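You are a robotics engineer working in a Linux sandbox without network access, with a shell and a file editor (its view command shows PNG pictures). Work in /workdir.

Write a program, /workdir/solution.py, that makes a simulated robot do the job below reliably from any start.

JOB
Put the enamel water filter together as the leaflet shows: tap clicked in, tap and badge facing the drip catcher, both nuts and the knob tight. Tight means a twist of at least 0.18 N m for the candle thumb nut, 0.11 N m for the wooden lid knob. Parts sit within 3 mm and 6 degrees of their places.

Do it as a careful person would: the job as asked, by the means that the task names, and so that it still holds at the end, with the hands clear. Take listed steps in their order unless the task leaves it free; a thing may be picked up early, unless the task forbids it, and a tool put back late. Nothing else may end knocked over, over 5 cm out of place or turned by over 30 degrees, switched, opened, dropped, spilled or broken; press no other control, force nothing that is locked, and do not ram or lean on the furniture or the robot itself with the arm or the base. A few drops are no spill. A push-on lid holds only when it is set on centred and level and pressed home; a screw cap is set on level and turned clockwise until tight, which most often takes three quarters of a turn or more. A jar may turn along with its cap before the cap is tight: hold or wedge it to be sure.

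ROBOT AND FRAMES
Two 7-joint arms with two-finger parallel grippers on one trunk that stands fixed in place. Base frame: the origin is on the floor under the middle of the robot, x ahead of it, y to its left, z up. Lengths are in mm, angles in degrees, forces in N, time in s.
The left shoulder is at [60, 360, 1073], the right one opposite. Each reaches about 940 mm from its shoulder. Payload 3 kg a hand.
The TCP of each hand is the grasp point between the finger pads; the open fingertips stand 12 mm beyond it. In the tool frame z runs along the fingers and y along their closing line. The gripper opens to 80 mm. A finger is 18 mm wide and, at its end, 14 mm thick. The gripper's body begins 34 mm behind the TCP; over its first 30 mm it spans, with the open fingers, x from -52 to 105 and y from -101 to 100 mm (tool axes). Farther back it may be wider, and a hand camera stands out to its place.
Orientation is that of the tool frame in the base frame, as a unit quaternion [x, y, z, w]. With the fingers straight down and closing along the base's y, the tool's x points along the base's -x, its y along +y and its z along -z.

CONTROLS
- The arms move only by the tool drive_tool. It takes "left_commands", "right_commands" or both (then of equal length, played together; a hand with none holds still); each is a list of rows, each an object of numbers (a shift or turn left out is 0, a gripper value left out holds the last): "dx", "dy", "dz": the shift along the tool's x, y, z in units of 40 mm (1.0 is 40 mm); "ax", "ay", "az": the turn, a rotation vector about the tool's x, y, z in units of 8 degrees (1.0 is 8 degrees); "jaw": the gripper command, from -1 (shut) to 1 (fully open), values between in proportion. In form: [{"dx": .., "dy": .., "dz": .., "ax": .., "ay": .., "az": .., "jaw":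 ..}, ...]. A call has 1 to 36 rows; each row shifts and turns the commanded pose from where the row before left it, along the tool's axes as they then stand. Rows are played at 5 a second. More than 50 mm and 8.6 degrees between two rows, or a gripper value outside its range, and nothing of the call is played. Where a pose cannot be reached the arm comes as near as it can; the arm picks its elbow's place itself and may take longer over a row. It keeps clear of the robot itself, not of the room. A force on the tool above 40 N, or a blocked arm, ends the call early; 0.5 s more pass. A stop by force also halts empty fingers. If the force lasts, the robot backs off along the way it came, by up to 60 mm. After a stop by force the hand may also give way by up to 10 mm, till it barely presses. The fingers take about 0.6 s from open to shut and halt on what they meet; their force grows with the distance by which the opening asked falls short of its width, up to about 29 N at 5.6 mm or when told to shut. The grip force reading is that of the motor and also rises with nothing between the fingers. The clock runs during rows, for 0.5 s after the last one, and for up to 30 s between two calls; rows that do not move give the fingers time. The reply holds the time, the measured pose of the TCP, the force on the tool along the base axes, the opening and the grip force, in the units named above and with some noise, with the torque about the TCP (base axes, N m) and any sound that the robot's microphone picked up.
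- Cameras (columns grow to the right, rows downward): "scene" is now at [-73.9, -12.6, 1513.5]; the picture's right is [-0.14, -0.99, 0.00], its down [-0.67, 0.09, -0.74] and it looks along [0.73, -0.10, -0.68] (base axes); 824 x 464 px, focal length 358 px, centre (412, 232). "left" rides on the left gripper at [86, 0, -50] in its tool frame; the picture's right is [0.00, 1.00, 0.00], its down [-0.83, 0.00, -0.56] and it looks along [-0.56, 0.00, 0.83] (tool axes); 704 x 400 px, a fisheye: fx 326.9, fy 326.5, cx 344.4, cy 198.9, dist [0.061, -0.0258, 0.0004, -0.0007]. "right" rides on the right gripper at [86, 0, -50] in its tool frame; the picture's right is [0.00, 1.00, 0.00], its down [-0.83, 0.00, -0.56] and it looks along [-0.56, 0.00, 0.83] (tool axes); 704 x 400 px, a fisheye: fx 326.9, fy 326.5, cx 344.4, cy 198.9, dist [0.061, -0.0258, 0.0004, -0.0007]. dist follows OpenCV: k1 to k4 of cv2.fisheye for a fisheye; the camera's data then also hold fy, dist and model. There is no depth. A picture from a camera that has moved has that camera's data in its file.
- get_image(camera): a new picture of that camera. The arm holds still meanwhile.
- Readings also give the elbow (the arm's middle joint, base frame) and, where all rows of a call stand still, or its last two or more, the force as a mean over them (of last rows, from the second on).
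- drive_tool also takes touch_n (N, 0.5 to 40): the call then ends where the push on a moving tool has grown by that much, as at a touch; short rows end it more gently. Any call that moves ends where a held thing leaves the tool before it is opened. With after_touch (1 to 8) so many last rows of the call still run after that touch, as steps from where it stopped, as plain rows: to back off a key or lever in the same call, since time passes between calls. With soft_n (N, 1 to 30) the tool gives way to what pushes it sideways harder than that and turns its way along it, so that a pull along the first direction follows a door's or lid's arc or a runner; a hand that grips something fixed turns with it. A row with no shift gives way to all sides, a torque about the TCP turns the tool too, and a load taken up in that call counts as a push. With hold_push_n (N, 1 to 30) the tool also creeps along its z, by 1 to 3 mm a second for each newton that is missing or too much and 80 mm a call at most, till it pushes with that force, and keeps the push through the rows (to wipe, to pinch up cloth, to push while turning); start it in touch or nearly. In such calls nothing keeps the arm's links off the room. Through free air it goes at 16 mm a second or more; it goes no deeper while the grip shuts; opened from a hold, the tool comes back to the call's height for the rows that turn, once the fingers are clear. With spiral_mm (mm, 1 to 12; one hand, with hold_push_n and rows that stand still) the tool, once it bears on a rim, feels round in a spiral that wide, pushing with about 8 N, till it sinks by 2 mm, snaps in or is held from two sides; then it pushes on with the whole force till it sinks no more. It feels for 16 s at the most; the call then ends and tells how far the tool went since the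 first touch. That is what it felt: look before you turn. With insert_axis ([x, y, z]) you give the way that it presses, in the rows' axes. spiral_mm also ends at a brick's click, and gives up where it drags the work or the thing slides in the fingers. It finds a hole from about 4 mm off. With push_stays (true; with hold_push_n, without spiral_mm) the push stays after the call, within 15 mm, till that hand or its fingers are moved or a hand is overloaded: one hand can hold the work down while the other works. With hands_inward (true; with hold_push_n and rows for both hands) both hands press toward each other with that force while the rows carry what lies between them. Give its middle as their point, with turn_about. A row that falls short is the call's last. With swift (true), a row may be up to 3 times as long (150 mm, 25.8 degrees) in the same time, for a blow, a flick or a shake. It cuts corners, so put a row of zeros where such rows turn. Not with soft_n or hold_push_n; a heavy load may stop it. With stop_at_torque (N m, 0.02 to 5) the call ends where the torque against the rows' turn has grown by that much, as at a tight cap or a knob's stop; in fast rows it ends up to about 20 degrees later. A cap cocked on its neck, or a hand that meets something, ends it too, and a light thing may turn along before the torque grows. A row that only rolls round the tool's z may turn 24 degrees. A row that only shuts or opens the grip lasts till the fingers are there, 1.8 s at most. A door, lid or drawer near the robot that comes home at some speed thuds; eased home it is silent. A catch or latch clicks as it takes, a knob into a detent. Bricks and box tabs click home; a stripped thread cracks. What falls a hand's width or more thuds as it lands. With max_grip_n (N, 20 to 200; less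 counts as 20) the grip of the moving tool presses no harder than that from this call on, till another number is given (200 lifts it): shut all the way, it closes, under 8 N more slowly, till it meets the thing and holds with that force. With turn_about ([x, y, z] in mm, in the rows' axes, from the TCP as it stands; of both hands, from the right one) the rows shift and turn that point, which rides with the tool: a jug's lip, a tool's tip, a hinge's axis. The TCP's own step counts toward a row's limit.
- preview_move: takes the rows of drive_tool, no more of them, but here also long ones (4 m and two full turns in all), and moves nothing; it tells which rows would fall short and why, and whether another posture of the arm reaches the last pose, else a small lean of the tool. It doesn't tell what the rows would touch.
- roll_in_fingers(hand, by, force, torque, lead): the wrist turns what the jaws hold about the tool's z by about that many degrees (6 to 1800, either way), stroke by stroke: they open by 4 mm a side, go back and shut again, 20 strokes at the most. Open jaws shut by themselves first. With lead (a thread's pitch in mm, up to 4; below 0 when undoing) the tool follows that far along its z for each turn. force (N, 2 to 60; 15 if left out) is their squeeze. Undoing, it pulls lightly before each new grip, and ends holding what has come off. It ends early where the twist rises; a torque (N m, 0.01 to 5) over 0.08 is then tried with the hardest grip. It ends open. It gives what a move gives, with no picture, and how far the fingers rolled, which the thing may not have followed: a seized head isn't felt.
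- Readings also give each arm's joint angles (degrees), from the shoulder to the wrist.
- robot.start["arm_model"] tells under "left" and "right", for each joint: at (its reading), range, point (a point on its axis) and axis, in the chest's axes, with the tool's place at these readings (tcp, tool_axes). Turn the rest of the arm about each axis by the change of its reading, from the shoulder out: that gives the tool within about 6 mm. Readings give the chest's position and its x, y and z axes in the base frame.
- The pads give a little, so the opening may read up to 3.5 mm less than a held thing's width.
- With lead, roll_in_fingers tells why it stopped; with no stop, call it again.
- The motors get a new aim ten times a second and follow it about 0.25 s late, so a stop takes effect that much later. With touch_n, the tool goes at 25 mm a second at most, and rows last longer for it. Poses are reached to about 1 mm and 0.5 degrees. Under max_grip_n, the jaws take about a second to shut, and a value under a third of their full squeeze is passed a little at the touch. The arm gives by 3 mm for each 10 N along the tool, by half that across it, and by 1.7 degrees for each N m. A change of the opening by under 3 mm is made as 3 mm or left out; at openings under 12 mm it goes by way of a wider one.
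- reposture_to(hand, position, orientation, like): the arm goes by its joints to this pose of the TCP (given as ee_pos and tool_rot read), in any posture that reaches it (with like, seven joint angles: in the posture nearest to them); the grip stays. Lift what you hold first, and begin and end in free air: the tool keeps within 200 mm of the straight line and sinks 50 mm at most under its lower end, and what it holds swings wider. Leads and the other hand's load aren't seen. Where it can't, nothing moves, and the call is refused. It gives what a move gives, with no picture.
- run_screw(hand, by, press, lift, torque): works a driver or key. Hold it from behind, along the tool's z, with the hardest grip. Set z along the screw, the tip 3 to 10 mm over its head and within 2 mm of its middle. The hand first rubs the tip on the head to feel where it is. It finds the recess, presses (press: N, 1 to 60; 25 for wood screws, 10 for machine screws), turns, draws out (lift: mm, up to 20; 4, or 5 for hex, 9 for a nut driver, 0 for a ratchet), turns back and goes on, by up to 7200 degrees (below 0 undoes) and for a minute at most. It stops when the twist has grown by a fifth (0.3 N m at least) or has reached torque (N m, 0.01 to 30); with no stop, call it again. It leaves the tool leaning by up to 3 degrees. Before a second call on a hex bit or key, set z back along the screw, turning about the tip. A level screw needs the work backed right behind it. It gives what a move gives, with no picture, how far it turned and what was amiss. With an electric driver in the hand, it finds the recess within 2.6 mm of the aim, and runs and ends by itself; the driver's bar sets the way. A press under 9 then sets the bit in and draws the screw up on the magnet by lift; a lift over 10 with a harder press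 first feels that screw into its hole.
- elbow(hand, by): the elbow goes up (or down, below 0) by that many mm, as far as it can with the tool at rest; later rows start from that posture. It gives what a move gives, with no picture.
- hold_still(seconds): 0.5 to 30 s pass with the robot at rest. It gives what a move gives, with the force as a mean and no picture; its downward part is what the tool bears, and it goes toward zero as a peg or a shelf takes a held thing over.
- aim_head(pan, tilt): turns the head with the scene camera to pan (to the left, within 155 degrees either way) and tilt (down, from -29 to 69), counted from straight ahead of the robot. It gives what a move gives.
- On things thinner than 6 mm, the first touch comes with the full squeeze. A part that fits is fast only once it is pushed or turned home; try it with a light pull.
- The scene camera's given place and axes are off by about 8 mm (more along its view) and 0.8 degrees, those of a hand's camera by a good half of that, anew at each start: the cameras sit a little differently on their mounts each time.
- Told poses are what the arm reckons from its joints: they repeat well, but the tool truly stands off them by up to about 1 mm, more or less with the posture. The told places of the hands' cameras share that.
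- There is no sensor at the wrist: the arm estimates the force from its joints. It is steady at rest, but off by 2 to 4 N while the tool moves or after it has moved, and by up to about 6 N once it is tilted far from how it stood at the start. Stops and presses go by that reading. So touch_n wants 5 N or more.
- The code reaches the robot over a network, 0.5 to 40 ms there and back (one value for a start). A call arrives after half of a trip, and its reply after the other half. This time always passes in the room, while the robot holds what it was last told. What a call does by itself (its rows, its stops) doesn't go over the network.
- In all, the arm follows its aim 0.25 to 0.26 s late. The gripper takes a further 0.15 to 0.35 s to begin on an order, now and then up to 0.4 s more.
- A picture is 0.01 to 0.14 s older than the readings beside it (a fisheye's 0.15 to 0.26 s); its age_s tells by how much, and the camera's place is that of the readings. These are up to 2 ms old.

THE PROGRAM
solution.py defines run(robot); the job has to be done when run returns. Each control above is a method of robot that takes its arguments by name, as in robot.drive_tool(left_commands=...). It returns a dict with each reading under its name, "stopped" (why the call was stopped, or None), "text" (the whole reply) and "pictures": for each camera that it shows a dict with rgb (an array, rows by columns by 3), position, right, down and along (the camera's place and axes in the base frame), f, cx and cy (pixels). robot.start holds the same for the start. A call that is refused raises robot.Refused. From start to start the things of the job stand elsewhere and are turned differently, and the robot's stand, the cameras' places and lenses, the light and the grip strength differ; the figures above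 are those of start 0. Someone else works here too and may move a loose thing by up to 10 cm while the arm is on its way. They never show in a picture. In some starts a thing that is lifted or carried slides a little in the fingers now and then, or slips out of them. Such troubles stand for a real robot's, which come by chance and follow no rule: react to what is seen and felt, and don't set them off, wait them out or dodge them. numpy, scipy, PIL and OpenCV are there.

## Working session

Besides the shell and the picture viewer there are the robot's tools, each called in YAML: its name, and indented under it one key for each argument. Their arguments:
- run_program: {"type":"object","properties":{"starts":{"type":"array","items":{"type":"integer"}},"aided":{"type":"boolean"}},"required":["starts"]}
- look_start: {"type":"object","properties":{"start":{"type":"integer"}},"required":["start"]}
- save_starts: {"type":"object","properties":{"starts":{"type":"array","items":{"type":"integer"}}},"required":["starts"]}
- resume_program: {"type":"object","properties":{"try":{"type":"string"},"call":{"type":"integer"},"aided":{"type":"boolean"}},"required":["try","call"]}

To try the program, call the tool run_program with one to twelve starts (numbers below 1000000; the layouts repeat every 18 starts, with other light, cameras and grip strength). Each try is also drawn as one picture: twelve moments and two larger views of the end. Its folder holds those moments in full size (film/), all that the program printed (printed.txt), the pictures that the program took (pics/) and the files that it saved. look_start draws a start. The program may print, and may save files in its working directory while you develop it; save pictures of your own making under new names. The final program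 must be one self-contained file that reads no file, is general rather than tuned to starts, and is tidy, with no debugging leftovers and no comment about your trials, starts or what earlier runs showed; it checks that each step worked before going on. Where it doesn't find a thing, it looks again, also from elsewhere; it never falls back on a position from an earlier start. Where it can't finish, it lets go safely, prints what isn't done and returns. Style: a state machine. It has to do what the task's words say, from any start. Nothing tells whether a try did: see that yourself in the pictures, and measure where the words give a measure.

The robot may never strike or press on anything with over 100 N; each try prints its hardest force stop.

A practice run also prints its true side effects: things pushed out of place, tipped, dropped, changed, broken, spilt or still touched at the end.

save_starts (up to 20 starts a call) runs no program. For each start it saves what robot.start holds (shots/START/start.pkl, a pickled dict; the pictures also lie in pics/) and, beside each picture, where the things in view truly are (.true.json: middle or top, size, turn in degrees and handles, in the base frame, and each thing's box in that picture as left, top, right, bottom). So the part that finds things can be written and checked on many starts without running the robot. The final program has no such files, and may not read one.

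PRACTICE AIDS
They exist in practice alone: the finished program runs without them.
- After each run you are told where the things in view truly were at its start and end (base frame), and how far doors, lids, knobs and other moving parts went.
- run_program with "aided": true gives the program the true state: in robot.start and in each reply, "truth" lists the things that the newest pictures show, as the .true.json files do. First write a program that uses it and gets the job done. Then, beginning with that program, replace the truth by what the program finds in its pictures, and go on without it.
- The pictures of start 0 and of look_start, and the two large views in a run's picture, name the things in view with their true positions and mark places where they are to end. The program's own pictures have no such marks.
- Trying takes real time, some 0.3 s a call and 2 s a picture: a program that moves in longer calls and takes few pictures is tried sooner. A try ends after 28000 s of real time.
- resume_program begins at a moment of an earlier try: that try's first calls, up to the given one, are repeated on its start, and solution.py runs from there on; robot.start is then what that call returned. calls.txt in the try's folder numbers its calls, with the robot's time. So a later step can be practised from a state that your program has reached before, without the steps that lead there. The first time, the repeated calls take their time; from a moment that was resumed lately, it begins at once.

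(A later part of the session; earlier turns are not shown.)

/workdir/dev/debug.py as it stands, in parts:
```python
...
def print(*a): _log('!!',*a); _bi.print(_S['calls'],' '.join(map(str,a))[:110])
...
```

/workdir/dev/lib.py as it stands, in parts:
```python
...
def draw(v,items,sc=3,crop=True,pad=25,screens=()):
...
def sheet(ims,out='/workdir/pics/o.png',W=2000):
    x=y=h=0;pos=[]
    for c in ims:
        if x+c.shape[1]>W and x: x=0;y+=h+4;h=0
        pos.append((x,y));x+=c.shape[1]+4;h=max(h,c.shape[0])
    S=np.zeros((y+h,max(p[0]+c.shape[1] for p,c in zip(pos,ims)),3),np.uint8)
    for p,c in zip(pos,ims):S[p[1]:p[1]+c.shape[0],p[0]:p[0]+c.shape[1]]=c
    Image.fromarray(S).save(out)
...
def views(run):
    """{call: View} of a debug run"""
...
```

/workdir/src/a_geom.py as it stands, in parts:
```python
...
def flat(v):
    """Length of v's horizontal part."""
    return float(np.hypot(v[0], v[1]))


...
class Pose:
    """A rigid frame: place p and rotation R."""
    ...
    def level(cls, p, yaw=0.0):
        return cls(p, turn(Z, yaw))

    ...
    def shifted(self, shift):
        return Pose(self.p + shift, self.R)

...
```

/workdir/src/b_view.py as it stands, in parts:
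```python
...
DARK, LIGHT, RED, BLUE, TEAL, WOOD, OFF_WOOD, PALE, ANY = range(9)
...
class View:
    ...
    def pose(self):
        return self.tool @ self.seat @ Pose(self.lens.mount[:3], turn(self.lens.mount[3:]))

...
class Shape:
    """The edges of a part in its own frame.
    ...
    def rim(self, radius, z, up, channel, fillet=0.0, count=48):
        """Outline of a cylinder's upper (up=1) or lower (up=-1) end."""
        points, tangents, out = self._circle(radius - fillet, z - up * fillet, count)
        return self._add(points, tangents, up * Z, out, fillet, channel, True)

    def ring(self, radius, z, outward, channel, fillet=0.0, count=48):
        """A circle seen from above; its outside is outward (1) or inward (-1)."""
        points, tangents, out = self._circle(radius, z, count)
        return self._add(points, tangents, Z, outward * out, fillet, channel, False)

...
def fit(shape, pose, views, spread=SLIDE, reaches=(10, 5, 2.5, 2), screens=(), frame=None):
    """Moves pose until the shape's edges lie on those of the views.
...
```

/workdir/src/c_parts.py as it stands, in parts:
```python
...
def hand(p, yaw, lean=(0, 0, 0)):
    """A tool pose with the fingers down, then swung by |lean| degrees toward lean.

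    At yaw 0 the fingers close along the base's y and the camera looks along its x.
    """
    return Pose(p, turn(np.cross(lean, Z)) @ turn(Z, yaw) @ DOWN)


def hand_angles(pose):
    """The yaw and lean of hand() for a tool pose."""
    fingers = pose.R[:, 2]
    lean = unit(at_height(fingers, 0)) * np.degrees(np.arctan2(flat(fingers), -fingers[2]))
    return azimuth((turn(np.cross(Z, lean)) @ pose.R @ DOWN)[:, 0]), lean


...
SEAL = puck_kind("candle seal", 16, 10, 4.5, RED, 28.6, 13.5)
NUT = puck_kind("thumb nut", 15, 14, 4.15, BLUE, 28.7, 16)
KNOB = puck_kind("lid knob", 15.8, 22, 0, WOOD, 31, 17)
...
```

```bash
cd /workdir; cat src/a_geom.py src/f_plan.py; cat dev/debug.py; cat dev/lib.py
```

```text
"""Puts the enamel water filter together, in the order of its leaflet."""
import collections
import contextlib
import functools
import itertools

import cv2
import numpy as np
from scipy import ndimage
from scipy.spatial.transform import Rotation

X, Y, Z = np.eye(3)
TABLE = 730.0


class Setback(Exception):
    """A step did not work out; its text says what was seen or felt."""


class Slip(Setback):
    """The fingers have lost what they held."""


# ---------------------------------------------------------------- geometry

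def unit(v):
    v = np.asarray(v, float)
    return v / np.maximum(np.linalg.norm(v, axis=-1, keepdims=True), 1e-12)


def dot(a, b):
    return np.sum(a * b, axis=-1)


def turn(axis, degrees=1.0):
    return Rotation.from_rotvec(np.asarray(axis, float) * degrees, degrees=True).as_matrix()


def wrap(degrees):
    return (degrees + 180.0) % 360.0 - 180.0


def heading(degrees):
    a = np.radians(degrees)
    return np.stack([np.cos(a), np.sin(a), np.zeros_like(a)], axis=-1)


def azimuth(v):
    return np.degrees(np.arctan2(v[1], v[0]))


def flat(v):
    """Length of v's horizontal part."""
    return float(np.hypot(v[0], v[1]))


def at_height(p, z):
    return np.array([p[0], p[1], z], float)


class Pose:
    """A rigid frame: place p and rotation R."""

    def __init__(self, p, R=None):
        self.p = np.array(p, float)
        self.R = np.eye(3) if R is None else np.array(R, float)

    @classmethod
    def level(cls, p, yaw=0.0):
        return cls(p, turn(Z, yaw))

    def __matmul__(self, other):
        return Pose(self(other.p), self.R @ other.R)

    def __call__(self, points):
        return np.asarray(points, float) @ self.R.T + self.p

    def inverse(self):
        return Pose(-self.R.T @ self.p, self.R.T)

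    def shifted(self, shift):
        return Pose(self.p + shift, self.R)

    def nudged(self, step, frame=None):
        """Shifted by step[:3] and turned by step[3:] in a frame (by default a level one at p)."""
        frame = frame or Pose(self.p)
        return frame @ Pose(step[:3], turn(step[3:])) @ frame.inverse() @ self

    def distance_to(self, other):
        return float(np.linalg.norm(self.p - other.p))

    def angle_to(self, other):
        return np.degrees(Rotation.from_matrix(self.R.T @ other.R).magnitude())

    @property
    def yaw(self):
        return azimuth(self.R[:, 0])

    @property
    def tilt(self):
        return np.degrees(np.arccos(np.clip(self.R[2, 2], -1, 1)))



# ---------------------------------------------------------------- planning

Plan = collections.namedtuple("Plan", "cost arm grip goal")
LEAFLETS_X = 1005.0
STAND_X = 662.0
HOVER = 60.0


def spins(pose):
    return [pose @ Pose.level(0 * Z, yaw) for yaw in range(0, 360, 15)]


def dives(way):
    """Whether a way ends with a long descent, before which the elbow can be unwound."""
    return len(way) > 1 and way[-2].p[2] > way[-1].p[2] + 30


class Planner:
    """Chooses ways, grips and places that keep the arms clear of the scene."""

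    def __init__(self, scene, arms):
        self.scene, self.arms = scene, arms

    def gaps(self, arm, poses, opening, but=(), loaded=False, since=None):
        """For each pose, how near the arm (with its load, if loaded) comes to anything."""
        spheres = np.array([arm.body(pose, opening, since) for pose in poses])
        gaps = np.minimum(LEAFLETS_X - spheres[..., 0], spheres[..., 2] - TABLE)
        gaps[:, :2 * len(FINGER)] = np.inf
        if loaded:
            cloud = np.array([(pose @ arm.hold)(arm.load.kind.cloud) for pose in poses])
            spheres = np.hstack([spheres, np.pad(cloud, ((0, 0), (0, 0), (0, 1)))])
            gaps = np.hstack([gaps, np.full(cloud.shape[:2], np.inf)])
        centres, radii = spheres[..., :3], spheres[..., 3]
        for part in self.scene.known(*but):
            near = np.linalg.norm((centres - part.pose.p)[..., :2], axis=-1) < part.kind.radius + radii + 40
            if near.any():
                gaps[near] = np.minimum(gaps[near], part.distance(centres[near]))
        return (gaps - radii).min(1)

    def route(self, arm, target):
        """The waypoints of a short and roomy way to the target, or None."""
        start = arm.aim

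        def exits(pose, z):
            inward = unit(at_height(arm.shoulder - pose.p, 0))
            return [Pose(at_height(pose.p + pull * inward, z), pose.R) for pull in (0, 60, 130)]

        def length(way):
            return sum(a.distance_to(b) for a, b in zip([start, *way], way))

        ways, low = [[target]], max(start.p[2], target.p[2])
        for z in (low, low + 15, *range(int(low) + 40, 1170, 50)):
            for first, last in itertools.product(exits(start, z), exits(target, z)):
                middle = arm.between(first, last, 1e3, 1e3)[0]
                detour = Pose([540, (first.p[1] + last.p[1]) / 2, z], middle.R)
                ways += [[first, last, target], [first, detour, last, target]]
        first_gap, last_gap = self.gaps(arm, [start, target], arm.opening, [arm.load], bool(arm.load))
        least = min(3.0, first_gap - 0.5, max(last_gap - 0.5, 0))
        best_cost, best = np.inf, None
        for way in sorted(ways, key=length):
            if length(way) > best_cost:
                break
            legs = [arm.between(a, b, 20, 10) for a, b in zip([start, *way], way)]
            strain = max(arm.strain(pose) for pose in sum(legs, [])[len(way) > 1:])
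            if strain < np.inf:
                fresh = [start] * (len(way) - 1) + [way[-2] if dives(way) else start]
                gaps = np.hstack([self.gaps(arm, leg, arm.opening, [arm.load], bool(arm.load), since)
                                  for leg, since in zip(legs, fresh)])
                cost = length(way) + 30 * strain + 4 * np.maximum(30 - gaps, 0).sum()
                if gaps.min() > least and cost < best_cost:
                    best_cost, best = cost, way
        return best

    def effort(self, arm, pose, rise, opening, but):
        """How awkward it is to come down by rise to a pose: 0 at best, inf if it cannot be done."""
        strain = max(arm.strain(pose, 4), arm.strain(pose.shifted(Z * rise), 4))
        if strain == np.inf:
            return strain
        gap = self.gaps(arm, [pose.shifted(Z * rise * s) for s in (0, 0.3, 0.65, 1)], opening, but).min()
        lean = np.linalg.norm(hand_angles(pose)[1])
        return strain + 20 / gap + lean / 20 if gap > 1.5 else np.inf

    def transfer(self, part, goals, hover_z, grips=None, arms=None, start=None):
        """The easiest Plan that takes the part (from start) to one of the goals (cost, pose), or None."""
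        kind, start = part.kind, start or part.pose
        picks = [(self.effort(arm, start @ grip, HOVER, kind.gape, self.scene.under(part)), arm, grip)
                 for arm in arms or self.arms for grip in grips or kind.grips]
        best, efforts = Plan(np.inf, None, None, None), {}
        for cost, arm, grip in sorted(picks, key=lambda pick: pick[0]):
            for extra, goal in goals:
                if cost + extra < best.cost:
                    pose = goal @ grip
                    key = (arm, *np.round(pose.p, 1), *np.round(pose.R.ravel(), 2))
                    if key not in efforts:
                        efforts[key] = self.effort(arm, pose, hover_z - goal.p[2], kind.width + 12, (part,))
                    if cost + extra + efforts[key] < best.cost:
                        best = Plan(cost + extra + efforts[key], arm, grip, goal)
        return best if best.arm else None

    def sweep(self, target):
        """The poses that the stand passes on its way to a target."""
        start = self.scene.stand.pose
        return [Pose.level(start.p + s * (target.p - start.p), start.yaw + s * wrap(target.yaw - start.yaw))
                for s in np.linspace(0.2, 1, 5)]

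    def can_take(self, part, limit=np.inf):
        """Whether some hand gets at a part with less than that effort."""
        return any(self.effort(arm, part.pose @ grip, HOVER, part.kind.gape, self.scene.under(part)) < limit
                   for grip in part.kind.grips for arm in self.arms)

    def shut_in(self, part, target):
        """Whether the filter, standing at the target and built up to this part, keeps the hands from it."""
        if part.kind is REST or part.gap(STAND, target) > 130:
            return False
        future = self.scene.copy()
        future.stand.pose = target
        for pot in (future.tank, future.chamber)[:{CATCHER: 0, TANK: 0, TAP: 1, CHAMBER: 1}.get(part.kind, 2)]:
            pot.set(pot.goal, True)
        return not Planner(future, self.arms).can_take(future.parts[self.scene.parts.index(part)], 6)

    def in_way(self, target):
        """The loose parts that the stand would hit on its way to a target, or shut in there."""
        stand = self.scene.stand

        def hit(part):
            least = min(14, part.gap(STAND, stand.pose) - 1)
            return any(part.gap(STAND, pose) < least for pose in self.sweep(target))

        return [part for part in self.scene.known(stand)
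                if hit(part) or (self.shut_in(part, target) and self.can_take(part))]

    def stand_target(self):
        """Where both hands reach all of the filter, with the fewest parts to be moved aside."""
        scene = self.scene
        side = 0.2 * np.mean([part.pose.p[1] for part in scene.known() if part.kind.radius < 30])
        burdens, cornered = {TAP: 100, REST: 100, LID: 5, TANK: 5, CHAMBER: 5}, not self.can_take(scene.catcher)
        best_cost, best = np.inf, None
        for cost, y, yaw in sorted((((y - side) / 45) ** 2 + abs(yaw) / 15, y, yaw)
                                   for y in range(-140, 141, 10) for yaw in (-6, 0, 6)):
            if cost < best_cost:
                target = Pose.level([STAND_X, y, TABLE], yaw)
                cost += sum(burdens.get(part.kind, 1) for part in self.in_way(target))
                cost += 50 * (cornered and self.shut_in(scene.catcher, target))
                if cost < best_cost:
                    best_cost, best = cost, target
        return best

    def spots(self, part, target, arms):
        """Goals (cost, pose) on the bare table, off the stand's way, that these arms reach well."""
        scene, kind = self.scene, part.kind
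        cells = GRID[::6, ::6].reshape(-1, 3)
        room = CELL * ndimage.distance_transform_edt(np.pad(scene.bare, 1))[1:-1:6, 1:-1:6].ravel() + 20
        for other in scene.known(part):
            room = np.minimum(room, other.distance(cells + Z * 10) - other.kind.height / 6)
        for pose in self.sweep(target):
            room = np.minimum(room, STAND.distance(pose, cells + Z * 10))
        room = np.minimum(room, np.linalg.norm((cells - target(SEAT))[:, :2], axis=1) - 130) - kind.radius
        costs = 80 / np.clip(room, 1, 80) + np.linalg.norm(cells - part.pose.p, axis=1) / 400
        goals = []
        for arm in arms:
            span = np.linalg.norm((cells - arm.shoulder)[:, :2], axis=1)
            usable = (room > 20) & (span > 520) & (span < 740) & (np.abs(cells[:, 1]) < 550 - kind.radius)
            for _ in range(4):
                if usable.any():
                    k = np.where(usable, costs, np.inf).argmin()
                    goals += [(costs[k], pose) for pose in spins(Pose.level(cells[k], part.pose.yaw))]
                    usable &= np.linalg.norm(cells - cells[k], axis=1) > 60
        return goals


# ======== debugging aids (development only)
import time as _time
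np.set_printoptions(suppress=True, precision=1, linewidth=200)
_NAMES={STAND:'oak filter stand',CATCHER:'drip catcher',TANK:'enamel tank',CHAMBER:'enamel top',TAP:'push-in tap',CANDLE:'filter candle',LID:'enamel lid',SEAL:'candle seal',NUT:'candle thumb nut',KNOB:'wooden lid knob'}
_S={'truth':[],'calls':0,'t':0,'pic':0}
class _Robot:
    def __init__(s,r): s.r=r; s.start=r.start; s.Refused=r.Refused
    def __getattr__(s,n):
        def f(**k):
            _S['calls']+=1
            rep=getattr(s.r,n)(**k)
            if 'time' in rep: _S['t']=rep['time']
            if n=='get_image': _S['truth']=rep.get('truth',[]); _S['pic']=_S['calls']
            for l in rep['text'].splitlines():
                if l.startswith('heard'): _log('   ',l)
            if rep.get('stopped') and 'as much as was asked' not in rep['stopped'] and 'torque' not in rep['stopped']: _log('    STOP',rep['stopped'][:110])
            return rep
        return f
import builtins as _bi
def _log(*a):
    with open('log.txt','a') as f: _bi.print('%4d %4.0f'%(_S['calls'],_S['t']),*a,file=f)
def print(*a): _log('!!',*a); _bi.print(_S['calls'],' '.join(map(str,a))[:110])
def _true(kind,pose):
    c=[t for t in _S['truth'] if t['name'].startswith(_NAMES.get(kind,'??'))]
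    if not c: return ''
    mid=pose(Z*(42 if kind is TAP else kind.height/2))
    t=min(c,key=lambda t:np.linalg.norm(mid-t['centre']))
    return 'err %s'%(mid-t['centre'])+('' if kind.round and not kind.mark else ' yaw %.1f'%wrap(pose.yaw-t['yaw']-90))+(' tilt %s'%t['tilt'] if t['tilt'] and kind is not TAP else '')
def _hand(p): y,l=hand_angles(p); return '%s yaw %.0f lean %.0f'%(p.p.round(),y,np.linalg.norm(l))
def _wrap(cls,name,after=None,before=None):
    f=getattr(cls,name)
    def g(self,*a,**k):
        if before: before(self,*a,**k)
        r=f(self,*a,**k)
        if after: after(r,self,*a,**k)
        return r
    g.__name__=name; setattr(cls,name,g)
_last=[None]
for _n in 'take_stock place_stand place_catcher place_tank fit_tap place_chamber place_seals place_candles fit_nuts square_up place_lid fit_knob finish recover'.split():
    def _b(self,_n=_n):
        if _last[0]!=_n: _log('==',_n)
        _last[0]=_n
    _wrap(Job,_n,before=_b)
_quiet=[0]
_wrap(Scene,'notice',before=lambda *a:_quiet.__setitem__(0,1),after=lambda *a:_quiet.__setitem__(0,0))
_wrap(Scene,'sight_on_base',before=lambda *a:_quiet.append(_quiet[0]) or _quiet.__setitem__(0,1),after=lambda r,s,part,v:(_quiet.__setitem__(0,_quiet.pop()),_log('    see',part.kind.name,'%d/%d'%(r.hits,r.expected),r.pose.p,'tilt %.1f'%r.pose.tilt,_true(part.kind,r.pose))))
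_wrap(Scene,'take_stock',before=lambda *a:_quiet.__setitem__(0,1),after=lambda r,s,v:(_quiet.__setitem__(0,0),_log('  stock missing',[p.kind.name for p in r])))
_wrap(Scene,'sight',after=lambda r,s,part,views,*a,**k:_quiet[0] or _log('    see',part.kind.name,'%d/%d'%(r.hits,r.expected),r.pose.p,'tilt %.1f'%r.pose.tilt if r.pose.tilt>.05 else '',_true(part.kind,r.pose)))
_wrap(Scene,'search',after=lambda r,s,part,views,*a:len(views)>1 or _log('    search',part.kind.name,r,part.pose.p,_true(part.kind,part.pose)))
_wrap(Scene,'find_yaw',after=lambda r,s,part,views:_log('    yaw',part.kind.name,r,'%.1f'%part.pose.yaw,_true(part.kind,part.pose)))
_wrap(Scene,'follow_turn',after=lambda r,s,pot,part,sh,views:_log('    turn',pot.kind.name,r,'%.1f'%pot.pose.yaw,(lambda f:'%d/%d'%(f.hits,f.expected))(fit(sh,part.pose,views,(1,1,1.5,0,0,0),(3,2),s.screens(part))),_true(pot.kind,pot.pose)))
_wrap(Job,'aim_tap',after=lambda r,s,arm:_log('   aim',r.p,'socket',(r@arm.hold@s.scene.tap.place.inverse()).p-s.scene.tank.pose.p,_true(TANK,s.scene.tank.pose),_true(TAP,arm.load.pose)))
_wrap(Planner,'transfer',after=lambda r,s,part,*a,**k:_log('  plan',part.kind.name,*(('%.1f'%r.cost,r.arm.side,_hand(part.pose@r.grip),'->',_hand(r.goal@r.grip)) if r else ('NONE',))))
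_wrap(Planner,'stand_target',after=lambda r,s:_log('  target',r.p,round(r.yaw),[p.kind.name for p in s.in_way(r)]))
_wrap(Worker,'lower',after=lambda r,s,arm,*a:_log('   lowered to %.1f above'%r,arm.pose.p,'F',arm.force,'open',arm.opening))
def _held(r,s,arm,v):
    k=arm.load.kind; g=min(k.grips,key=lambda g:g.distance_to(arm.hold.inverse())+g.angle_to(arm.hold.inverse())); d=arm.hold@g; f=fit(k.held,arm.load.pose,[v],(.01,0,0,0,0,0),(2,),s.scene.screens(arm.load))
    _log('    hold',k.name,r,'%d/%d'%(f.hits,f.expected),d.p,Rotation.from_matrix(d.R).as_rotvec(degrees=True),_true(k,arm.load.pose))
_wrap(Worker,'check_hold',after=_held)
_wrap(Job,'confirm',after=lambda r,s,part,*a:_log('   confirm',part.kind.name,r))
_wrap(Job,'push_home',after=lambda r,s,arm,*a:_log('   pushed',r,arm.pose.p,arm.force))
def _pots():
    return ' '.join('%s %d'%(t['name'][-4:],t['yaw']+90) for t in _S['truth'] if t['centre'][2]>800 and t['name'][:6]=='enamel' or t['centre'][2]>1000)
_wrap(Job,'stroke',after=lambda r,s,arm,part,d,P:(r>.12 and arm.look(),_log('   stroke %d P%d -> %d twist %.2f'%(d,P,s.turned[part],r),arm.pose.p[2],_pots() if r>.12 else '')))
_wrap(Arm,'press',after=lambda r,s,rows,*a,**k:len(rows)==5 and _log('   pressed',k,s.pose.p,s.force))
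_wrap(Job,'square_up',after=lambda r,s:_log('   facing %.1f %.1f'%(s.facing(s.scene.tank),s.facing(s.scene.chamber)),_pots()))
import pickle as _pk
def _keep(r,s):
    with open('views.pkl','ab') as f: _pk.dump(dict(call=_S['calls'],side=s.side,p=s.pose.p,R=s.pose.R,opening=s.opening,joints=s.joints,mount=s.lens.mount,gains=s.lens.gains,truth=_S['truth']),f)
_wrap(Arm,'look',after=_keep)
def _restore(job):
    sc=job.scene; used={}; sc.calibrated=True
    for arm in job.arms:
        m,g=_SNAP['lens'][arm.side]; arm.lens.mount,arm.lens.gains=np.array(m),np.array(g,np.float32)
        if arm.side==_SNAP['busy']: job.busy=arm
    def true(p):
        L=[v for n,v in _SNAP['T'].items() if n.startswith(_NAMES[p.kind])][0]; L=sorted(L,key=lambda t:t[0][2])
        k=used[p.kind]=used.get(p.kind,-1)+1; c,y=L[min(k,len(L)-1)]
        return Pose.level(np.array(c)-Z*(42 if p.kind is TAP else p.kind.height/2),y+90)
    names=dict(catcher=sc.catcher,tank=sc.tank,tap=sc.tap,chamber=sc.chamber,s0=sc.seals[0],s1=sc.seals[1],c0=sc.candles[0],c1=sc.candles[1],n0=sc.nuts[0],n1=sc.nuts[1],lid=sc.lid,knob=sc.knob)
    sc.stand.pose=true(sc.stand); job.target=sc.stand.pose; P=_SNAP['placed']
    if P and P[0].startswith('-'): P=list(names)[:list(names).index(P[0][1:])+1]
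    for n,p in names.items():
        if n in P:
            p.set(Pose.level(at_height(true(p).p,p.goal.p[2]),[v for k,v in _SNAP['T'].items() if k.startswith(_NAMES[p.kind])][0][0][1]+90) if n in('tank','chamber','lid') else p.goal,True)
            if p.kind in (NUT,KNOB): job.tight.add(p)
        else: p.pose=true(p); p.pose=Pose(at_height(p.pose.p,TABLE),p.pose.R)
    c,y=_SNAP['T']['tap rest'][0]; sc.rest.pose=Pose.level(at_height(c,TABLE),y+90)@Pose([8,0,0])
    sc.bare=(GRID[...,0]>535)&(GRID[...,1]>-520)
def run(robot):
    r=_Robot(robot)
    if '_SNAP' in globals(): r.start=robot.hold_still(seconds=0.5)
    job=Job(r)
    try:
        if '_SNAP' in globals():
            _restore(job); first=[job.take_stock]; job.take_stock=lambda:(job.__dict__.pop('take_stock'),job.place_stand)[1]
        experiment(job) if 'experiment' in globals() else job.run()
    finally: _log('end; cpu %.0f s'%_time.process_time())
import glob,json,os,sys,pickle
for f in sorted(glob.glob('/workdir/src/[a-f]_*.py')): exec(compile(open(f).read(),f,'exec'))
from PIL import Image
CAMR=np.array([[0,1,0],[-0.8274,0,-0.5616],[-0.5616,0,0.8274]]).T
def loadview(p,lens,opening=80,tool=None):
    c=json.load(open(p.replace('.png','.json'))); c['rgb']=np.array(Image.open(p).convert('RGB'))
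    if tool is None:
        u,_,vt=np.linalg.svd(np.array([c[k] for k in ("right","down","along")])); R=(u@vt).T@CAMR.T; tool=Pose(c['position']-R@[86,0,-50],R)
    v=View(c,lens,tool,opening); v.name=p
    return v
def draw(v,items,sc=3,crop=True,pad=25,screens=()):
    im=cv2.resize(v.rgb.astype(np.uint8),None,fx=sc,fy=sc,interpolation=cv2.INTER_CUBIC); allp=[]
    for shape,pose in items:
        pts,_,_=shape.contour(pose.inverse()(v.pose.p)); pts=pose(pts); pts=pts[v.sees(pts,screens)]
        if not len(pts): continue
        px=v.project(pts); allp.append(px)
        for p in px: cv2.circle(im,tuple(np.round(((p+.5)*sc-.5)*16).astype(int)),18,(255,255,0),-1,cv2.LINE_AA,4)
    if crop and allp:
        a=np.vstack(allp); lo=np.maximum(a.min(0)-pad,0).astype(int)*sc; hi=(a.max(0)+pad).astype(int)*sc
        im=im[lo[1]:hi[1],lo[0]:hi[0]]
    return im[::-1,::-1]
def sheet(ims,out='/workdir/pics/o.png',W=2000):
    x=y=h=0;pos=[]
    for c in ims:
        if x+c.shape[1]>W and x: x=0;y+=h+4;h=0
        pos.append((x,y));x+=c.shape[1]+4;h=max(h,c.shape[0])
    S=np.zeros((y+h,max(p[0]+c.shape[1] for p,c in zip(pos,ims)),3),np.uint8)
    for p,c in zip(pos,ims):S[p[1]:p[1]+c.shape[0],p[0]:p[0]+c.shape[1]]=c
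    Image.fromarray(S).save(out)
np.set_printoptions(suppress=True,precision=2,linewidth=170)
def views(run):
    """{call: View} of a debug run"""
    d=glob.glob('/workdir/runs/%s*'%run)[0]; out={}; M=[]
    with open(d+'/views.pkl','rb') as f:
        while True:
            try: M.append(pickle.load(f))
            except EOFError: break
    P=[p for p in sorted(glob.glob(d+'/pics/*.png'),key=lambda p:int(os.path.basename(p).split('_')[0])) if '/000_' not in p and 'scene' not in p]
    assert len(P)==len(M),(len(P),len(M))
    class L(dict):
        def __missing__(s,c):
            k=[m['call'] for m in M].index(c); m=M[k]; lens=Lens(); lens.mount,lens.gains=m['mount'],m['gains']
            v=loadview(P[k],lens,m['opening'],Pose(m['p'],m['R'])); v.side=m['side']; v.truth=m['truth']; s[c]=v; return v
    out=L(); out.calls=[m['call'] for m in M]; return out
def tpose(v,name,kind,k=0):
    t=[t for t in v.truth if t['name'].startswith(name)][k]
    return Pose.level(np.array(t['centre'])-Z*(42 if kind is TAP else kind.height/2),t['yaw']+90)
```

```bash
cd /workdir; awk '$1>=735 && $1<=800' runs/056_start102/log.txt | cut -c1-190; echo; cat runs/05[46]*/log.txt | grep 'hold thumb' | awk '{print $6,$7}' | sort | uniq -c | sort -k3 | head -80 | column -c 200
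```

```text
 735 1215     see thumb nut 58/60 [ 596.1 -222.5  730.3]  err [ 0.1 -0.5  0.3]
 745 1232     hold thumb nut True 29/42 [ 0.3 -0.   0.1] [-0.1 -0.1 -0.2] err [ 0.3  0.8 -0.3]
 745 1232     see filter candle 53/60 [709.3 -28.1 929.6]  err [ 0.3  0.9 -0.4]
 748 1234     hold thumb nut True 25/42 [ 0.2 -0.   0.1] [-0.1 -0.1 -0.2] err [-0.6  1.1  0.1]
 748 1234     see filter candle 15/48 [708.8 -21.8 927.2]  err [-0.2  7.2 -2.8]
 750 1238    lowered to -0.3 above [ 709.4  -28.3 1025.2] F [-4.2 -0.5  3.1] open 27.9
 751 1240    pressed {} [ 709.4  -28.3 1025.2] [-2.2  0.   7.3]
 753 1241     hold thumb nut False 15/42 [ 0.2 -0.   0.1] [-0.1 -0.1 -0.2] err [-0.5  0.5  0.1]
 754 1258    pressed {'spiral_mm': 4} [ 709.5  -28.2 1024.7] [-1.8  5.6 -0.8]
 756 1259     hold thumb nut False 2/42 [ 0.2 -0.   0.1] [-0.1 -0.1 -0.2] err [-0.1  0.3 -0.4]
 759 1262     hold thumb nut True 13/42 [ 0.2 -0.   0.1] [-0.1 -0.1 -0.2] err [-0.2  0.5 -0.1] tilt 4
 759 1262     see filter candle 2/33 [711.6 -30.7 937.3]  err [-0.4  3.3 -2.7] tilt 5
 765 1266     hold thumb nut True 8/42 [ 0.2 -0.   0.1] [-0.1 -0.1 -0.2] err [-0.1  1.1 -0.4] tilt 8
 765 1266     see filter candle 1/47 [704.7 -28.5 931.7]  err [ -6.3   6.5 -10.3] tilt 8
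 765 1266 !! fit_nuts: the filter candle is not where it was seen last
 765 1266 == recover
 770 1277     hold thumb nut True 0/42 [ 0.2 -0.   0.1] [-0.1 -0.1 -0.2] err [0.5 0.2 4.8] tilt 10
 772 1283    lowered to 7.3 above [ 595.9 -222.3  753.4] F [ 0.1  1.5 -0.1] open 27.6
 776 1288     see thumb nut 60/60 [ 596.4 -222.7  730.1]  err [-0.6 -0.7  0.1]
 776 1288 == take_stock
 799 1315   stock missing []
bash: column: command not found
```

```bash
cd /workdir; cat runs/05[1-6]*/log.txt | grep 'hold thumb' | awk '{split($7,a,"/"); printf "%.1f\n", a[1]/(a[2]+1e-9)}' | sort | uniq -c; echo; cat runs/05[1-6]*/log.txt | grep 'hold lid knob' | awk '{split($7,a,"/"); printf "%.1f\n", a[1]/(a[2]+1e-9)}' | sort | uniq -c; echo; grep -h -A1 'pressed' runs/05[1-6]*/log.txt | grep -c spiral;  grep -h 'pressed' runs/05[1-6]*/log.txt | wc -l; grep -B4 -A3 spiral runs/05[1-6]*/log.txt | cut -c1-200 | head -80
```

```text
      6 0.0
      3 0.1
      2 0.2
      3 0.3
      5 0.4
     11 0.5
     16 0.6
     25 0.7
     43 0.8
     34 0.9
     39 1.0

      1 0.1
      1 0.2
      7 0.5
     12 0.6
      5 0.7
      2 0.8
     18 0.9
     32 1.0

8
73
runs/051_start74/log.txt- 532  864     see filter candle 54/69 [707.1   5.1 929.8]  err [ 0.1  1.1 -0.2]
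runs/051_start74/log.txt- 536  870    lowered to 5.4 above [ 707.3    4.7 1029.4] F [-2.6  2.1 -1.3] open 27.7
runs/051_start74/log.txt- 537  871    pressed {} [ 707.6    4.4 1029.1] [-3.5 -0.5  7.4]
runs/051_start74/log.txt- 539  872     hold thumb nut True 38/42 [ 0.   0.1 -1. ] [ 0.2  0.1 -0.1] err [0.3 0.2 0.8]
runs/051_start74/log.txt: 540  889    pressed {'spiral_mm': 4} [ 705.9    8.6 1025.4] [-7.4 -4.3  8.4]
runs/051_start74/log.txt- 542  890     hold thumb nut True 42/42 [-0.2  0.1 -0.9] [ 0.2  0.1 -0.1] err [-0.1  0.8  0.3] tilt 1
runs/051_start74/log.txt- 553  912    stroke 280 P6 -> 280 twist -0.09 1026.0 
runs/051_start74/log.txt- 563  931    stroke 280 P6 -> 348 twist -0.02 1026.6 
--
runs/051_start76/log.txt-1038 1670    lowered to 6.8 above [ 710.2 -111.7 1085.8] F [-2.4 -0.5  1.6] open 30.8
runs/051_start76/log.txt-1039 1672    pressed {} [ 709.8 -111.7 1085.3] [-4.5 -1.3  7.1]
runs/051_start76/log.txt-1041 1673     hold lid knob True 34/34 [ 0.3 -0.  -0.9] [0.  0.1 0.1] err [-1.4 -0.5  0.6]
runs/051_start76/log.txt-1042 1675     STOP stopped in row 5 (right hand): it sank and bears again, or is held from two sides; the commanded pose is now t
runs/051_start76/log.txt:1042 1675    pressed {'spiral_mm': 4} [ 709.4 -111.2 1079.6] [-2.3 -1.2  3.4]
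runs/051_start76/log.txt-1044 1676     hold lid knob True 34/34 [ 0.2 -0.  -0.8] [-0.   0.1  0.1] err [-0.8 -0.2  0.4]
runs/051_start76/log.txt-1055 1702    stroke 280 P6 -> 279 twist -0.03 1082.6 
runs/051_start76/log.txt-1062 1721    stroke 280 P6 -> 559 twist -0.03 1081.2 
--
runs/054_start76/log.txt- 682 1097     see filter candle 34/47 [ 709.1 -148.5  930.1]  err [ 0.1 -0.5  0.1]
runs/054_start76/log.txt- 687 1104    lowered to 5.1 above [ 709.2 -149.3 1029.9] F [-1.7 -0.6  4.4] open 28.8
runs/054_start76/log.txt- 688 1105    pressed {} [ 709.1 -149.5 1029.6] [-2.5 -1.1  7.2]
runs/054_start76/log.txt- 690 1106     hold thumb nut True 33/46 [-0.3 -0.  -0.6] [-0.  -0.  -0.2] err [-0.1 -0.3  1.1]
runs/054_start76/log.txt: 691 1123    pressed {'spiral_mm': 4} [ 712.4 -152.6 1024.3] [-3.2  5.6  7.2]
runs/054_start76/log.txt- 693 1124     hold thumb nut True 3/42 [-0.3 -0.  -0.6] [-0.  -0.  -0.2] err [ 0.2 -0.3 -0.1]
runs/054_start76/log.txt- 704 1143    stroke 280 P6 -> 279 twist -0.12 1025.7 
runs/054_start76/log.txt- 713 1164    stroke 280 P6 -> 559 twist -0.10 1027.4 
--
runs/056_start102/log.txt- 528  866     see filter candle 47/70 [709.4  50.  929. ]  err [ 0.4  1.  -1. ]
runs/056_start102/log.txt- 532  872    lowered to 5.5 above [ 708.7   49.6 1030.8] F [ 0.8  1.3 -0.1] open 27.9
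runs/056_start102/log.txt- 533  873    pressed {} [ 708.6   49.7 1030.4] [-3.1 -0.4  7.2]
runs/056_start102/log.txt- 535  874     hold thumb nut True 33/43 [-0.3  0.1  0.6] [ 0.3 -0.2  0. ] err [-0.4  0.1  0.6]
runs/056_start102/log.txt: 536  891    pressed {'spiral_mm': 4} [ 705.3   48.8 1025.8] [ 3.1 -0.8  6.9]
runs/056_start102/log.txt- 538  892     hold thumb nut True 31/43 [-0.2  0.   0.3] [ 0.3 -0.2  0. ] err [-0.7  0.   0.5]
runs/056_start102/log.txt- 549  913    stroke 280 P6 -> 280 twist -0.01 1024.5 
runs/056_start102/log.txt- 559  935    stroke 280 P6 -> 560 twist 0.00 1025.1 
--
runs/056_start102/log.txt- 748 1234     see filter candle 15/48 [708.8 -21.8 927.2]  err [-0.2  7.2 -2.8]
runs/056_start102/log.txt- 750 1238    lowered to -0.3 above [ 709.4  -28.3 1025.2] F [-4.2 -0.5  3.1] open 27.9
runs/056_start102/log.txt- 751 1240    pressed {} [ 709.4  -28.3 1025.2] [-2.2  0.   7.3]
runs/056_start102/log.txt- 753 1241     hold thumb nut False 15/42 [ 0.2 -0.   0.1] [-0.1 -0.1 -0.2] err [-0.5  0.5  0.1]
runs/056_start102/log.txt: 754 1258    pressed {'spiral_mm': 4} [ 709.5  -28.2 1024.7] [-1.8  5.6 -0.8]
runs/056_start102/log.txt- 756 1259     hold thumb nut False 2/42 [ 0.2 -0.   0.1] [-0.1 -0.1 -0.2] err [-0.1  0.3 -0.4]
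runs/056_start102/log.txt- 759 1262     hold thumb nut True 13/42 [ 0.2 -0.   0.1] [-0.1 -0.1 -0.2] err [-0.2  0.5 -0.1] tilt 4
runs/056_start102/log.txt- 759 1262     see filter candle 2/33 [711.6 -30.7 937.3]  err [-0.4  3.3 -2.7] tilt 5
--
runs/056_start111/log.txt- 400  646     see filter candle 47/70 [705.9  23.2 929.7]  err [ 0.9  1.2 -0.3]
runs/056_start111/log.txt- 405  652    lowered to 6.0 above [ 705.3   22.6 1030.1] F [-0.9  1.2  1.8] open 28.7
runs/056_start111/log.txt- 406  654    pressed {} [ 705.    22.5 1029.2] [-4.3 -0.2  7.6]
runs/056_start111/log.txt- 408  655     hold thumb nut True 45/46 [-0.3  0.  -1.1] [ 0.4 -0.6  0.2] err [0.  0.7 1.2]
runs/056_start111/log.txt: 409  672    pressed {'spiral_mm': 4} [ 703.1   21.6 1024.5] [2.3 5.4 6.3]
runs/056_start111/log.txt- 411  673     hold thumb nut True 41/42 [ 0.1 -0.  -1.4] [ 0.4 -0.6  0.2] err [0.3 0.5 0.8]
runs/056_start111/log.txt- 422  693    stroke 280 P6 -> 280 twist 0.01 1026.6 
runs/056_start111/log.txt- 431  714    stroke 280 P6 -> 560 twist 0.00 1025.6 
--
runs/056_start74/log.txt- 500  807     see filter candle 53/70 [705.6   1.9 929.5]  err [ 0.6  0.9 -0.5]
runs/056_start74/log.txt- 505  813    lowered to 5.9 above [ 705.5    1.3 1032.1] F [-1.6  0.9 -0.7] open 27.7
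runs/056_start74/log.txt- 506  815    pressed {} [ 705.4    1.2 1031.2] [-4.  -0.7  7.6]
runs/056_start74/log.txt- 508  816     hold thumb nut True 38/44 [-0.4  0.   1.1] [-0.2  0.1  0.2] err [0.4 0.4 0.8] tilt 1
runs/056_start74/log.txt: 509  833    pressed {'spiral_mm': 4} [ 701.5   -0.2 1026.8] [-3.8  1.5  8.2]
runs/056_start74/log.txt- 511  834     hold thumb nut True 37/43 [-0.2 -0.1  0.7] [-0.2  0.1  0.2] err [-0.4  0.   1.1]
runs/056_start74/log.txt- 520  854    stroke 280 P6 -> 280 twist 0.01 1026.8 
runs/056_start74/log.txt- 528  875    stroke 280 P6 -> 560 twist 0.02 1024.1 
--
runs/056_start74/log.txt- 741 1216    lowered to 6.4 above [ 709.6  -74.8 1031.2] F [-1.4  1.7  0.2] open 28.1
runs/056_start74/log.txt- 742 1218    pressed {} [ 709.8  -74.7 1031. ] [-2.2  1.2  7.5]
runs/056_start74/log.txt- 744 1219     hold thumb nut True 27/44 [-0.3  0.  -0.5] [-0.3  0.1 -0.1] err [-0.3 -0.4  0.5] tilt 1
runs/056_start74/log.txt- 745 1222     STOP stopped in row 5 (right hand): it sank and bears again, or is held from two sides; the commanded pose is now t
runs/056_start74/log.txt: 745 1222    pressed {'spiral_mm': 4} [ 709.4  -77.2 1025. ] [-0.7  1.2 -1.3]
runs/056_start74/log.txt- 747 1223     hold thumb nut True 24/43 [-0.3 -0.  -0.8] [-0.3  0.1 -0.1] err [0.3 0.1 0.8]
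runs/056_start74/log.txt- 758 1243    stroke 280 P6 -> 279 twist 0.02 1025.9 
runs/056_start74/log.txt- 767 1264    stroke 280 P6 -> 559 twist -0.01 1023.7 
```

```bash
cd /workdir/dev; cat > t102.py <<'E'
from lib import *
V=views('056_start102'); ims=[]
for c in (745,748,753,756):
    v=V[c]
    n=[t for t in v.truth if t['name'].startswith('candle thumb')]
    t=min(n,key=lambda t:np.linalg.norm(v.tool.p-t['centre']))
    p=Pose.level(np.array(t['centre'])-Z*7)
    ims.append(draw(v,[(NUT.held,p)],sc=3,pad=45))
sheet(ims)
E
python3 t102.py
```

```text
(no output)
```

View /workdir/pics/o.png

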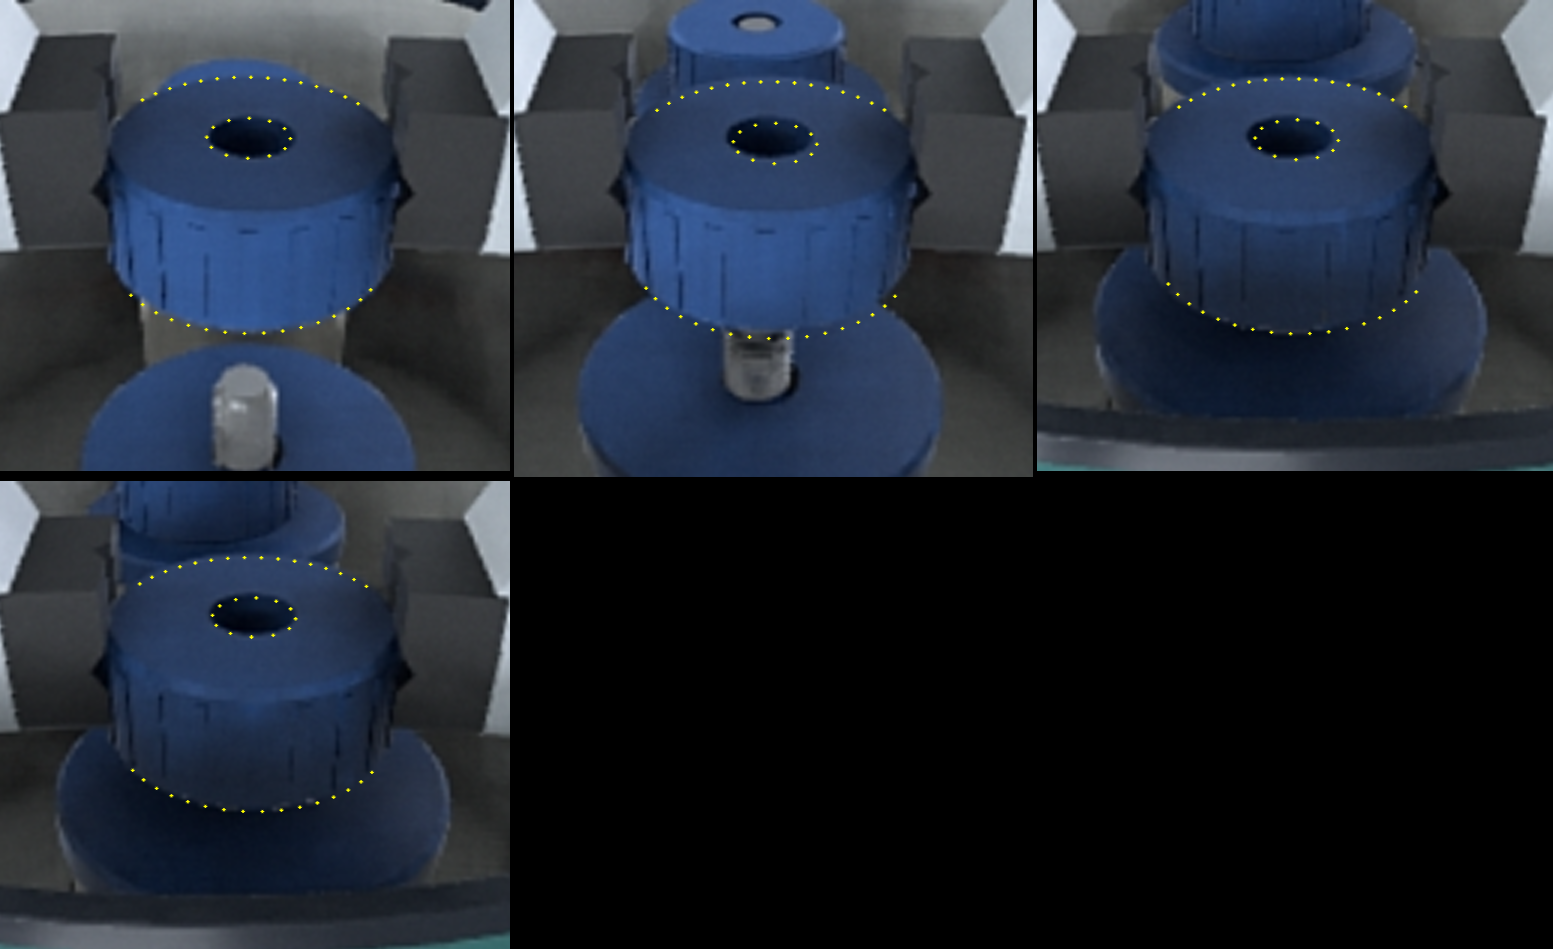

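```bash
cd /workdir/dev; cat > tnut.py <<'E'
from lib import *
import re
def mk(rad,h,hole,rimc,holec,n):
    s=Shape((0*Z,rad-1.5,h-1)).rim(rad,h,1,rimc,1.3).rim(rad,0,-1,rimc,1.3)
    if hole: s.ring(hole,h,-1,holec,count=n)
    return s
which=sys.argv[1]
if which=='nut':
    K,tn,ln=NUT,'candle thumb','hold thumb nut'
    S={'old':NUT.held,'blue+light20':mk(15,14,4.15,BLUE,LIGHT,20),'any+light20':mk(15,14,4.15,ANY,LIGHT,20),'any+light32':mk(15,14,4.15,ANY,LIGHT,32)}
elif which=='seal':
    K,tn,ln=SEAL,'candle seal','hold candle seal'
    S={'old':SEAL.held}
else:
    K,tn,ln=KNOB,'wooden lid','hold lid knob'
    S={'old':KNOB.held,'any':mk(15.8,22,0,ANY,0,0)}
res={k:[] for k in S}; tags=[]
rng=np.random.default_rng(0)
for d in sorted(glob.glob('/workdir/runs/05[1-6]*')):
    if not os.path.exists(d+'/log.txt'): continue
    calls=[int(l.split()[0]) for l in open(d+'/log.txt') if ln in l]
    if not calls: continue
    V=views(os.path.basename(d))
    for c in calls:
        v=V[c]; n=[t for t in v.truth if t['name'].startswith(tn)]
        if not n: continue
        t=min(n,key=lambda t:np.linalg.norm(v.tool.p-t['centre']))
        if np.linalg.norm(v.tool.p-t['centre'])>25 or t['tilt']>2: continue
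        p=Pose.level(np.array(t['centre'])-Z*K.height/2)
        frame=hand(v.tool.p,hand_angles(v.tool)[0]); off=rng.uniform(-1,6)
        tags.append((os.path.basename(d),c))
        for k,sh in S.items():
            slides={}
            for slide in (0,4,8):
                for reaches in ((14,7,3,2),(5,3,2)):
                    slides[fit(sh,p.shifted(Z*(off-slide)),[v],K.play,reaches,(),frame)]=slide
            f=max(slides,key=lambda e:e.merit-slides[e]/4)
            res[k].append((f.support,f.pose.p[2]-p.p[2],flat(f.pose.p-p.p)))
for k,r in res.items():
    r=np.array(r); print(k,len(r),'support pct',np.percentile(r[:,0],[0,2,5,10,50]),'dz pct',np.percentile(r[:,1],[0,2,10,50,90,98,100]),'bad',[(tags[i],r[i].round(2).tolist()) for i in np.flatnonzero((abs(r[:,1])>2.6)|(r[:,0]<.5))][:8])
E
python3 tnut.py nut; python3 tnut.py knob; python3 tnut.py seal
```

```text
old 172 support pct [0.32 0.39 0.45 0.52 0.82] dz pct [-1.44 -0.88 -0.59  0.44  1.25  1.51  1.65] bad [(('051_start57', 642), [0.4, -0.41, 0.42]), (('051_start63', 683), [0.39, 0.01, 0.09]), (('051_start73', 887), [0.44, 1.26, 0.19]), (('051_start77', 733), [0.45, 1.65, 0.31]), (('051_start82', 767), [0.47, 0.07, 0.19]), (('051_start87', 792), [0.33, -0.17, 0.42]), (('054_start73', 712), [0.48, 1.1, 0.06]), (('054_start92', 728), [0.47, 0.22, 0.42])]
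blue+light20 172 support pct [0.48 0.57 0.6  0.67 0.98] dz pct [-1.36 -0.88 -0.57  0.44  1.26  1.48  1.65] bad [(('051_start87', 792), [0.49, -0.12, 0.65]), (('056_start102', 756), [0.48, 0.42, 0.12])]
any+light20 172 support pct [0.84 0.88 0.92 0.94 1.  ] dz pct [-1.27 -0.85 -0.53  0.49  1.3   1.5   1.7 ] bad []
any+light32 172 support pct [0.79 0.9  0.93 0.95 1.  ] dz pct [-1.27 -0.84 -0.52  0.5   1.3   1.49  1.68] bad []
old 77 support pct [0.37 0.38 0.49 0.51 0.88] dz pct [-1.93 -1.8  -1.33 -0.12  0.56  0.97  1.15] bad [(('056_start107', 1001), [0.38, -0.1, 0.51]), (('056_start107', 1007), [0.37, -0.47, 0.5]), (('056_start107', 1013), [0.37, -0.85, 0.61]), (('056_start107', 1021), [0.44, -0.73, 0.6])]
any 77 support pct [0.54 0.58 0.62 0.72 0.92] dz pct [-1.9  -1.65 -1.25  0.12  0.66  1.11  1.18] bad []
old 129 support pct [0.56 0.6  0.62 0.62 0.71] dz pct [-1.15 -1.01 -0.78  0.08  0.97  1.37  1.58] bad []
```

```bash
cd /workdir/dev; sed -i "s/S={'old':SEAL.held}/S={'old':SEAL.held,'anylight':mk(16,10,4.5,ANY,LIGHT,20),'anyany':mk(16,10,4.5,ANY,ANY,20)}/; s/'blue+light20':mk(15,14,4.15,BLUE,LIGHT,20),/'anyany':mk(15,14,4.15,ANY,ANY,20),/" tnut.py; python3 tnut.py nut; python3 tnut.py seal; grep -n 'kind.held\|\.held' ../src/*.py
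```

```text
old 172 support pct [0.32 0.39 0.45 0.52 0.82] dz pct [-1.44 -0.88 -0.59  0.44  1.25  1.51  1.65] bad [(('051_start57', 642), [0.4, -0.41, 0.42]), (('051_start63', 683), [0.39, 0.01, 0.09]), (('051_start73', 887), [0.44, 1.26, 0.19]), (('051_start77', 733), [0.45, 1.65, 0.31]), (('051_start82', 767), [0.47, 0.07, 0.19]), (('051_start87', 792), [0.33, -0.17, 0.42]), (('054_start73', 712), [0.48, 1.1, 0.06]), (('054_start92', 728), [0.47, 0.22, 0.42])]
anyany 172 support pct [0.85 0.88 0.93 0.94 1.  ] dz pct [-1.27 -0.85 -0.53  0.49  1.3   1.5   1.7 ] bad []
any+light20 172 support pct [0.84 0.88 0.92 0.94 1.  ] dz pct [-1.27 -0.85 -0.53  0.49  1.3   1.5   1.7 ] bad []
any+light32 172 support pct [0.79 0.9  0.93 0.95 1.  ] dz pct [-1.27 -0.84 -0.52  0.5   1.3   1.49  1.68] bad []
old 129 support pct [0.56 0.6  0.62 0.62 0.71] dz pct [-1.15 -1.01 -0.78  0.08  0.97  1.37  1.58] bad []
anylight 129 support pct [0.47 0.52 0.59 0.64 0.72] dz pct [-1.36 -1.06 -0.89  0.08  0.96  1.36  1.5 ] bad [(('056_start118', 325), [0.47, -0.48, 0.35])]
anyany 129 support pct [0.6  0.61 0.64 0.67 0.74] dz pct [-1.35 -1.06 -0.89  0.08  0.94  1.36  1.5 ] bad []
../src/c_parts.py:90:        self.mark, self.held, self.seat, self.play = mark, held or shape, seat or shape, play
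../src/g_work.py:126:            found = self.scene.sight(part, [self.look(arm)], part.kind.held)
../src/g_work.py:179:                    slides[fit(part.kind.held, start, [view], part.kind.play, reaches, screens, frame)] = slide
```

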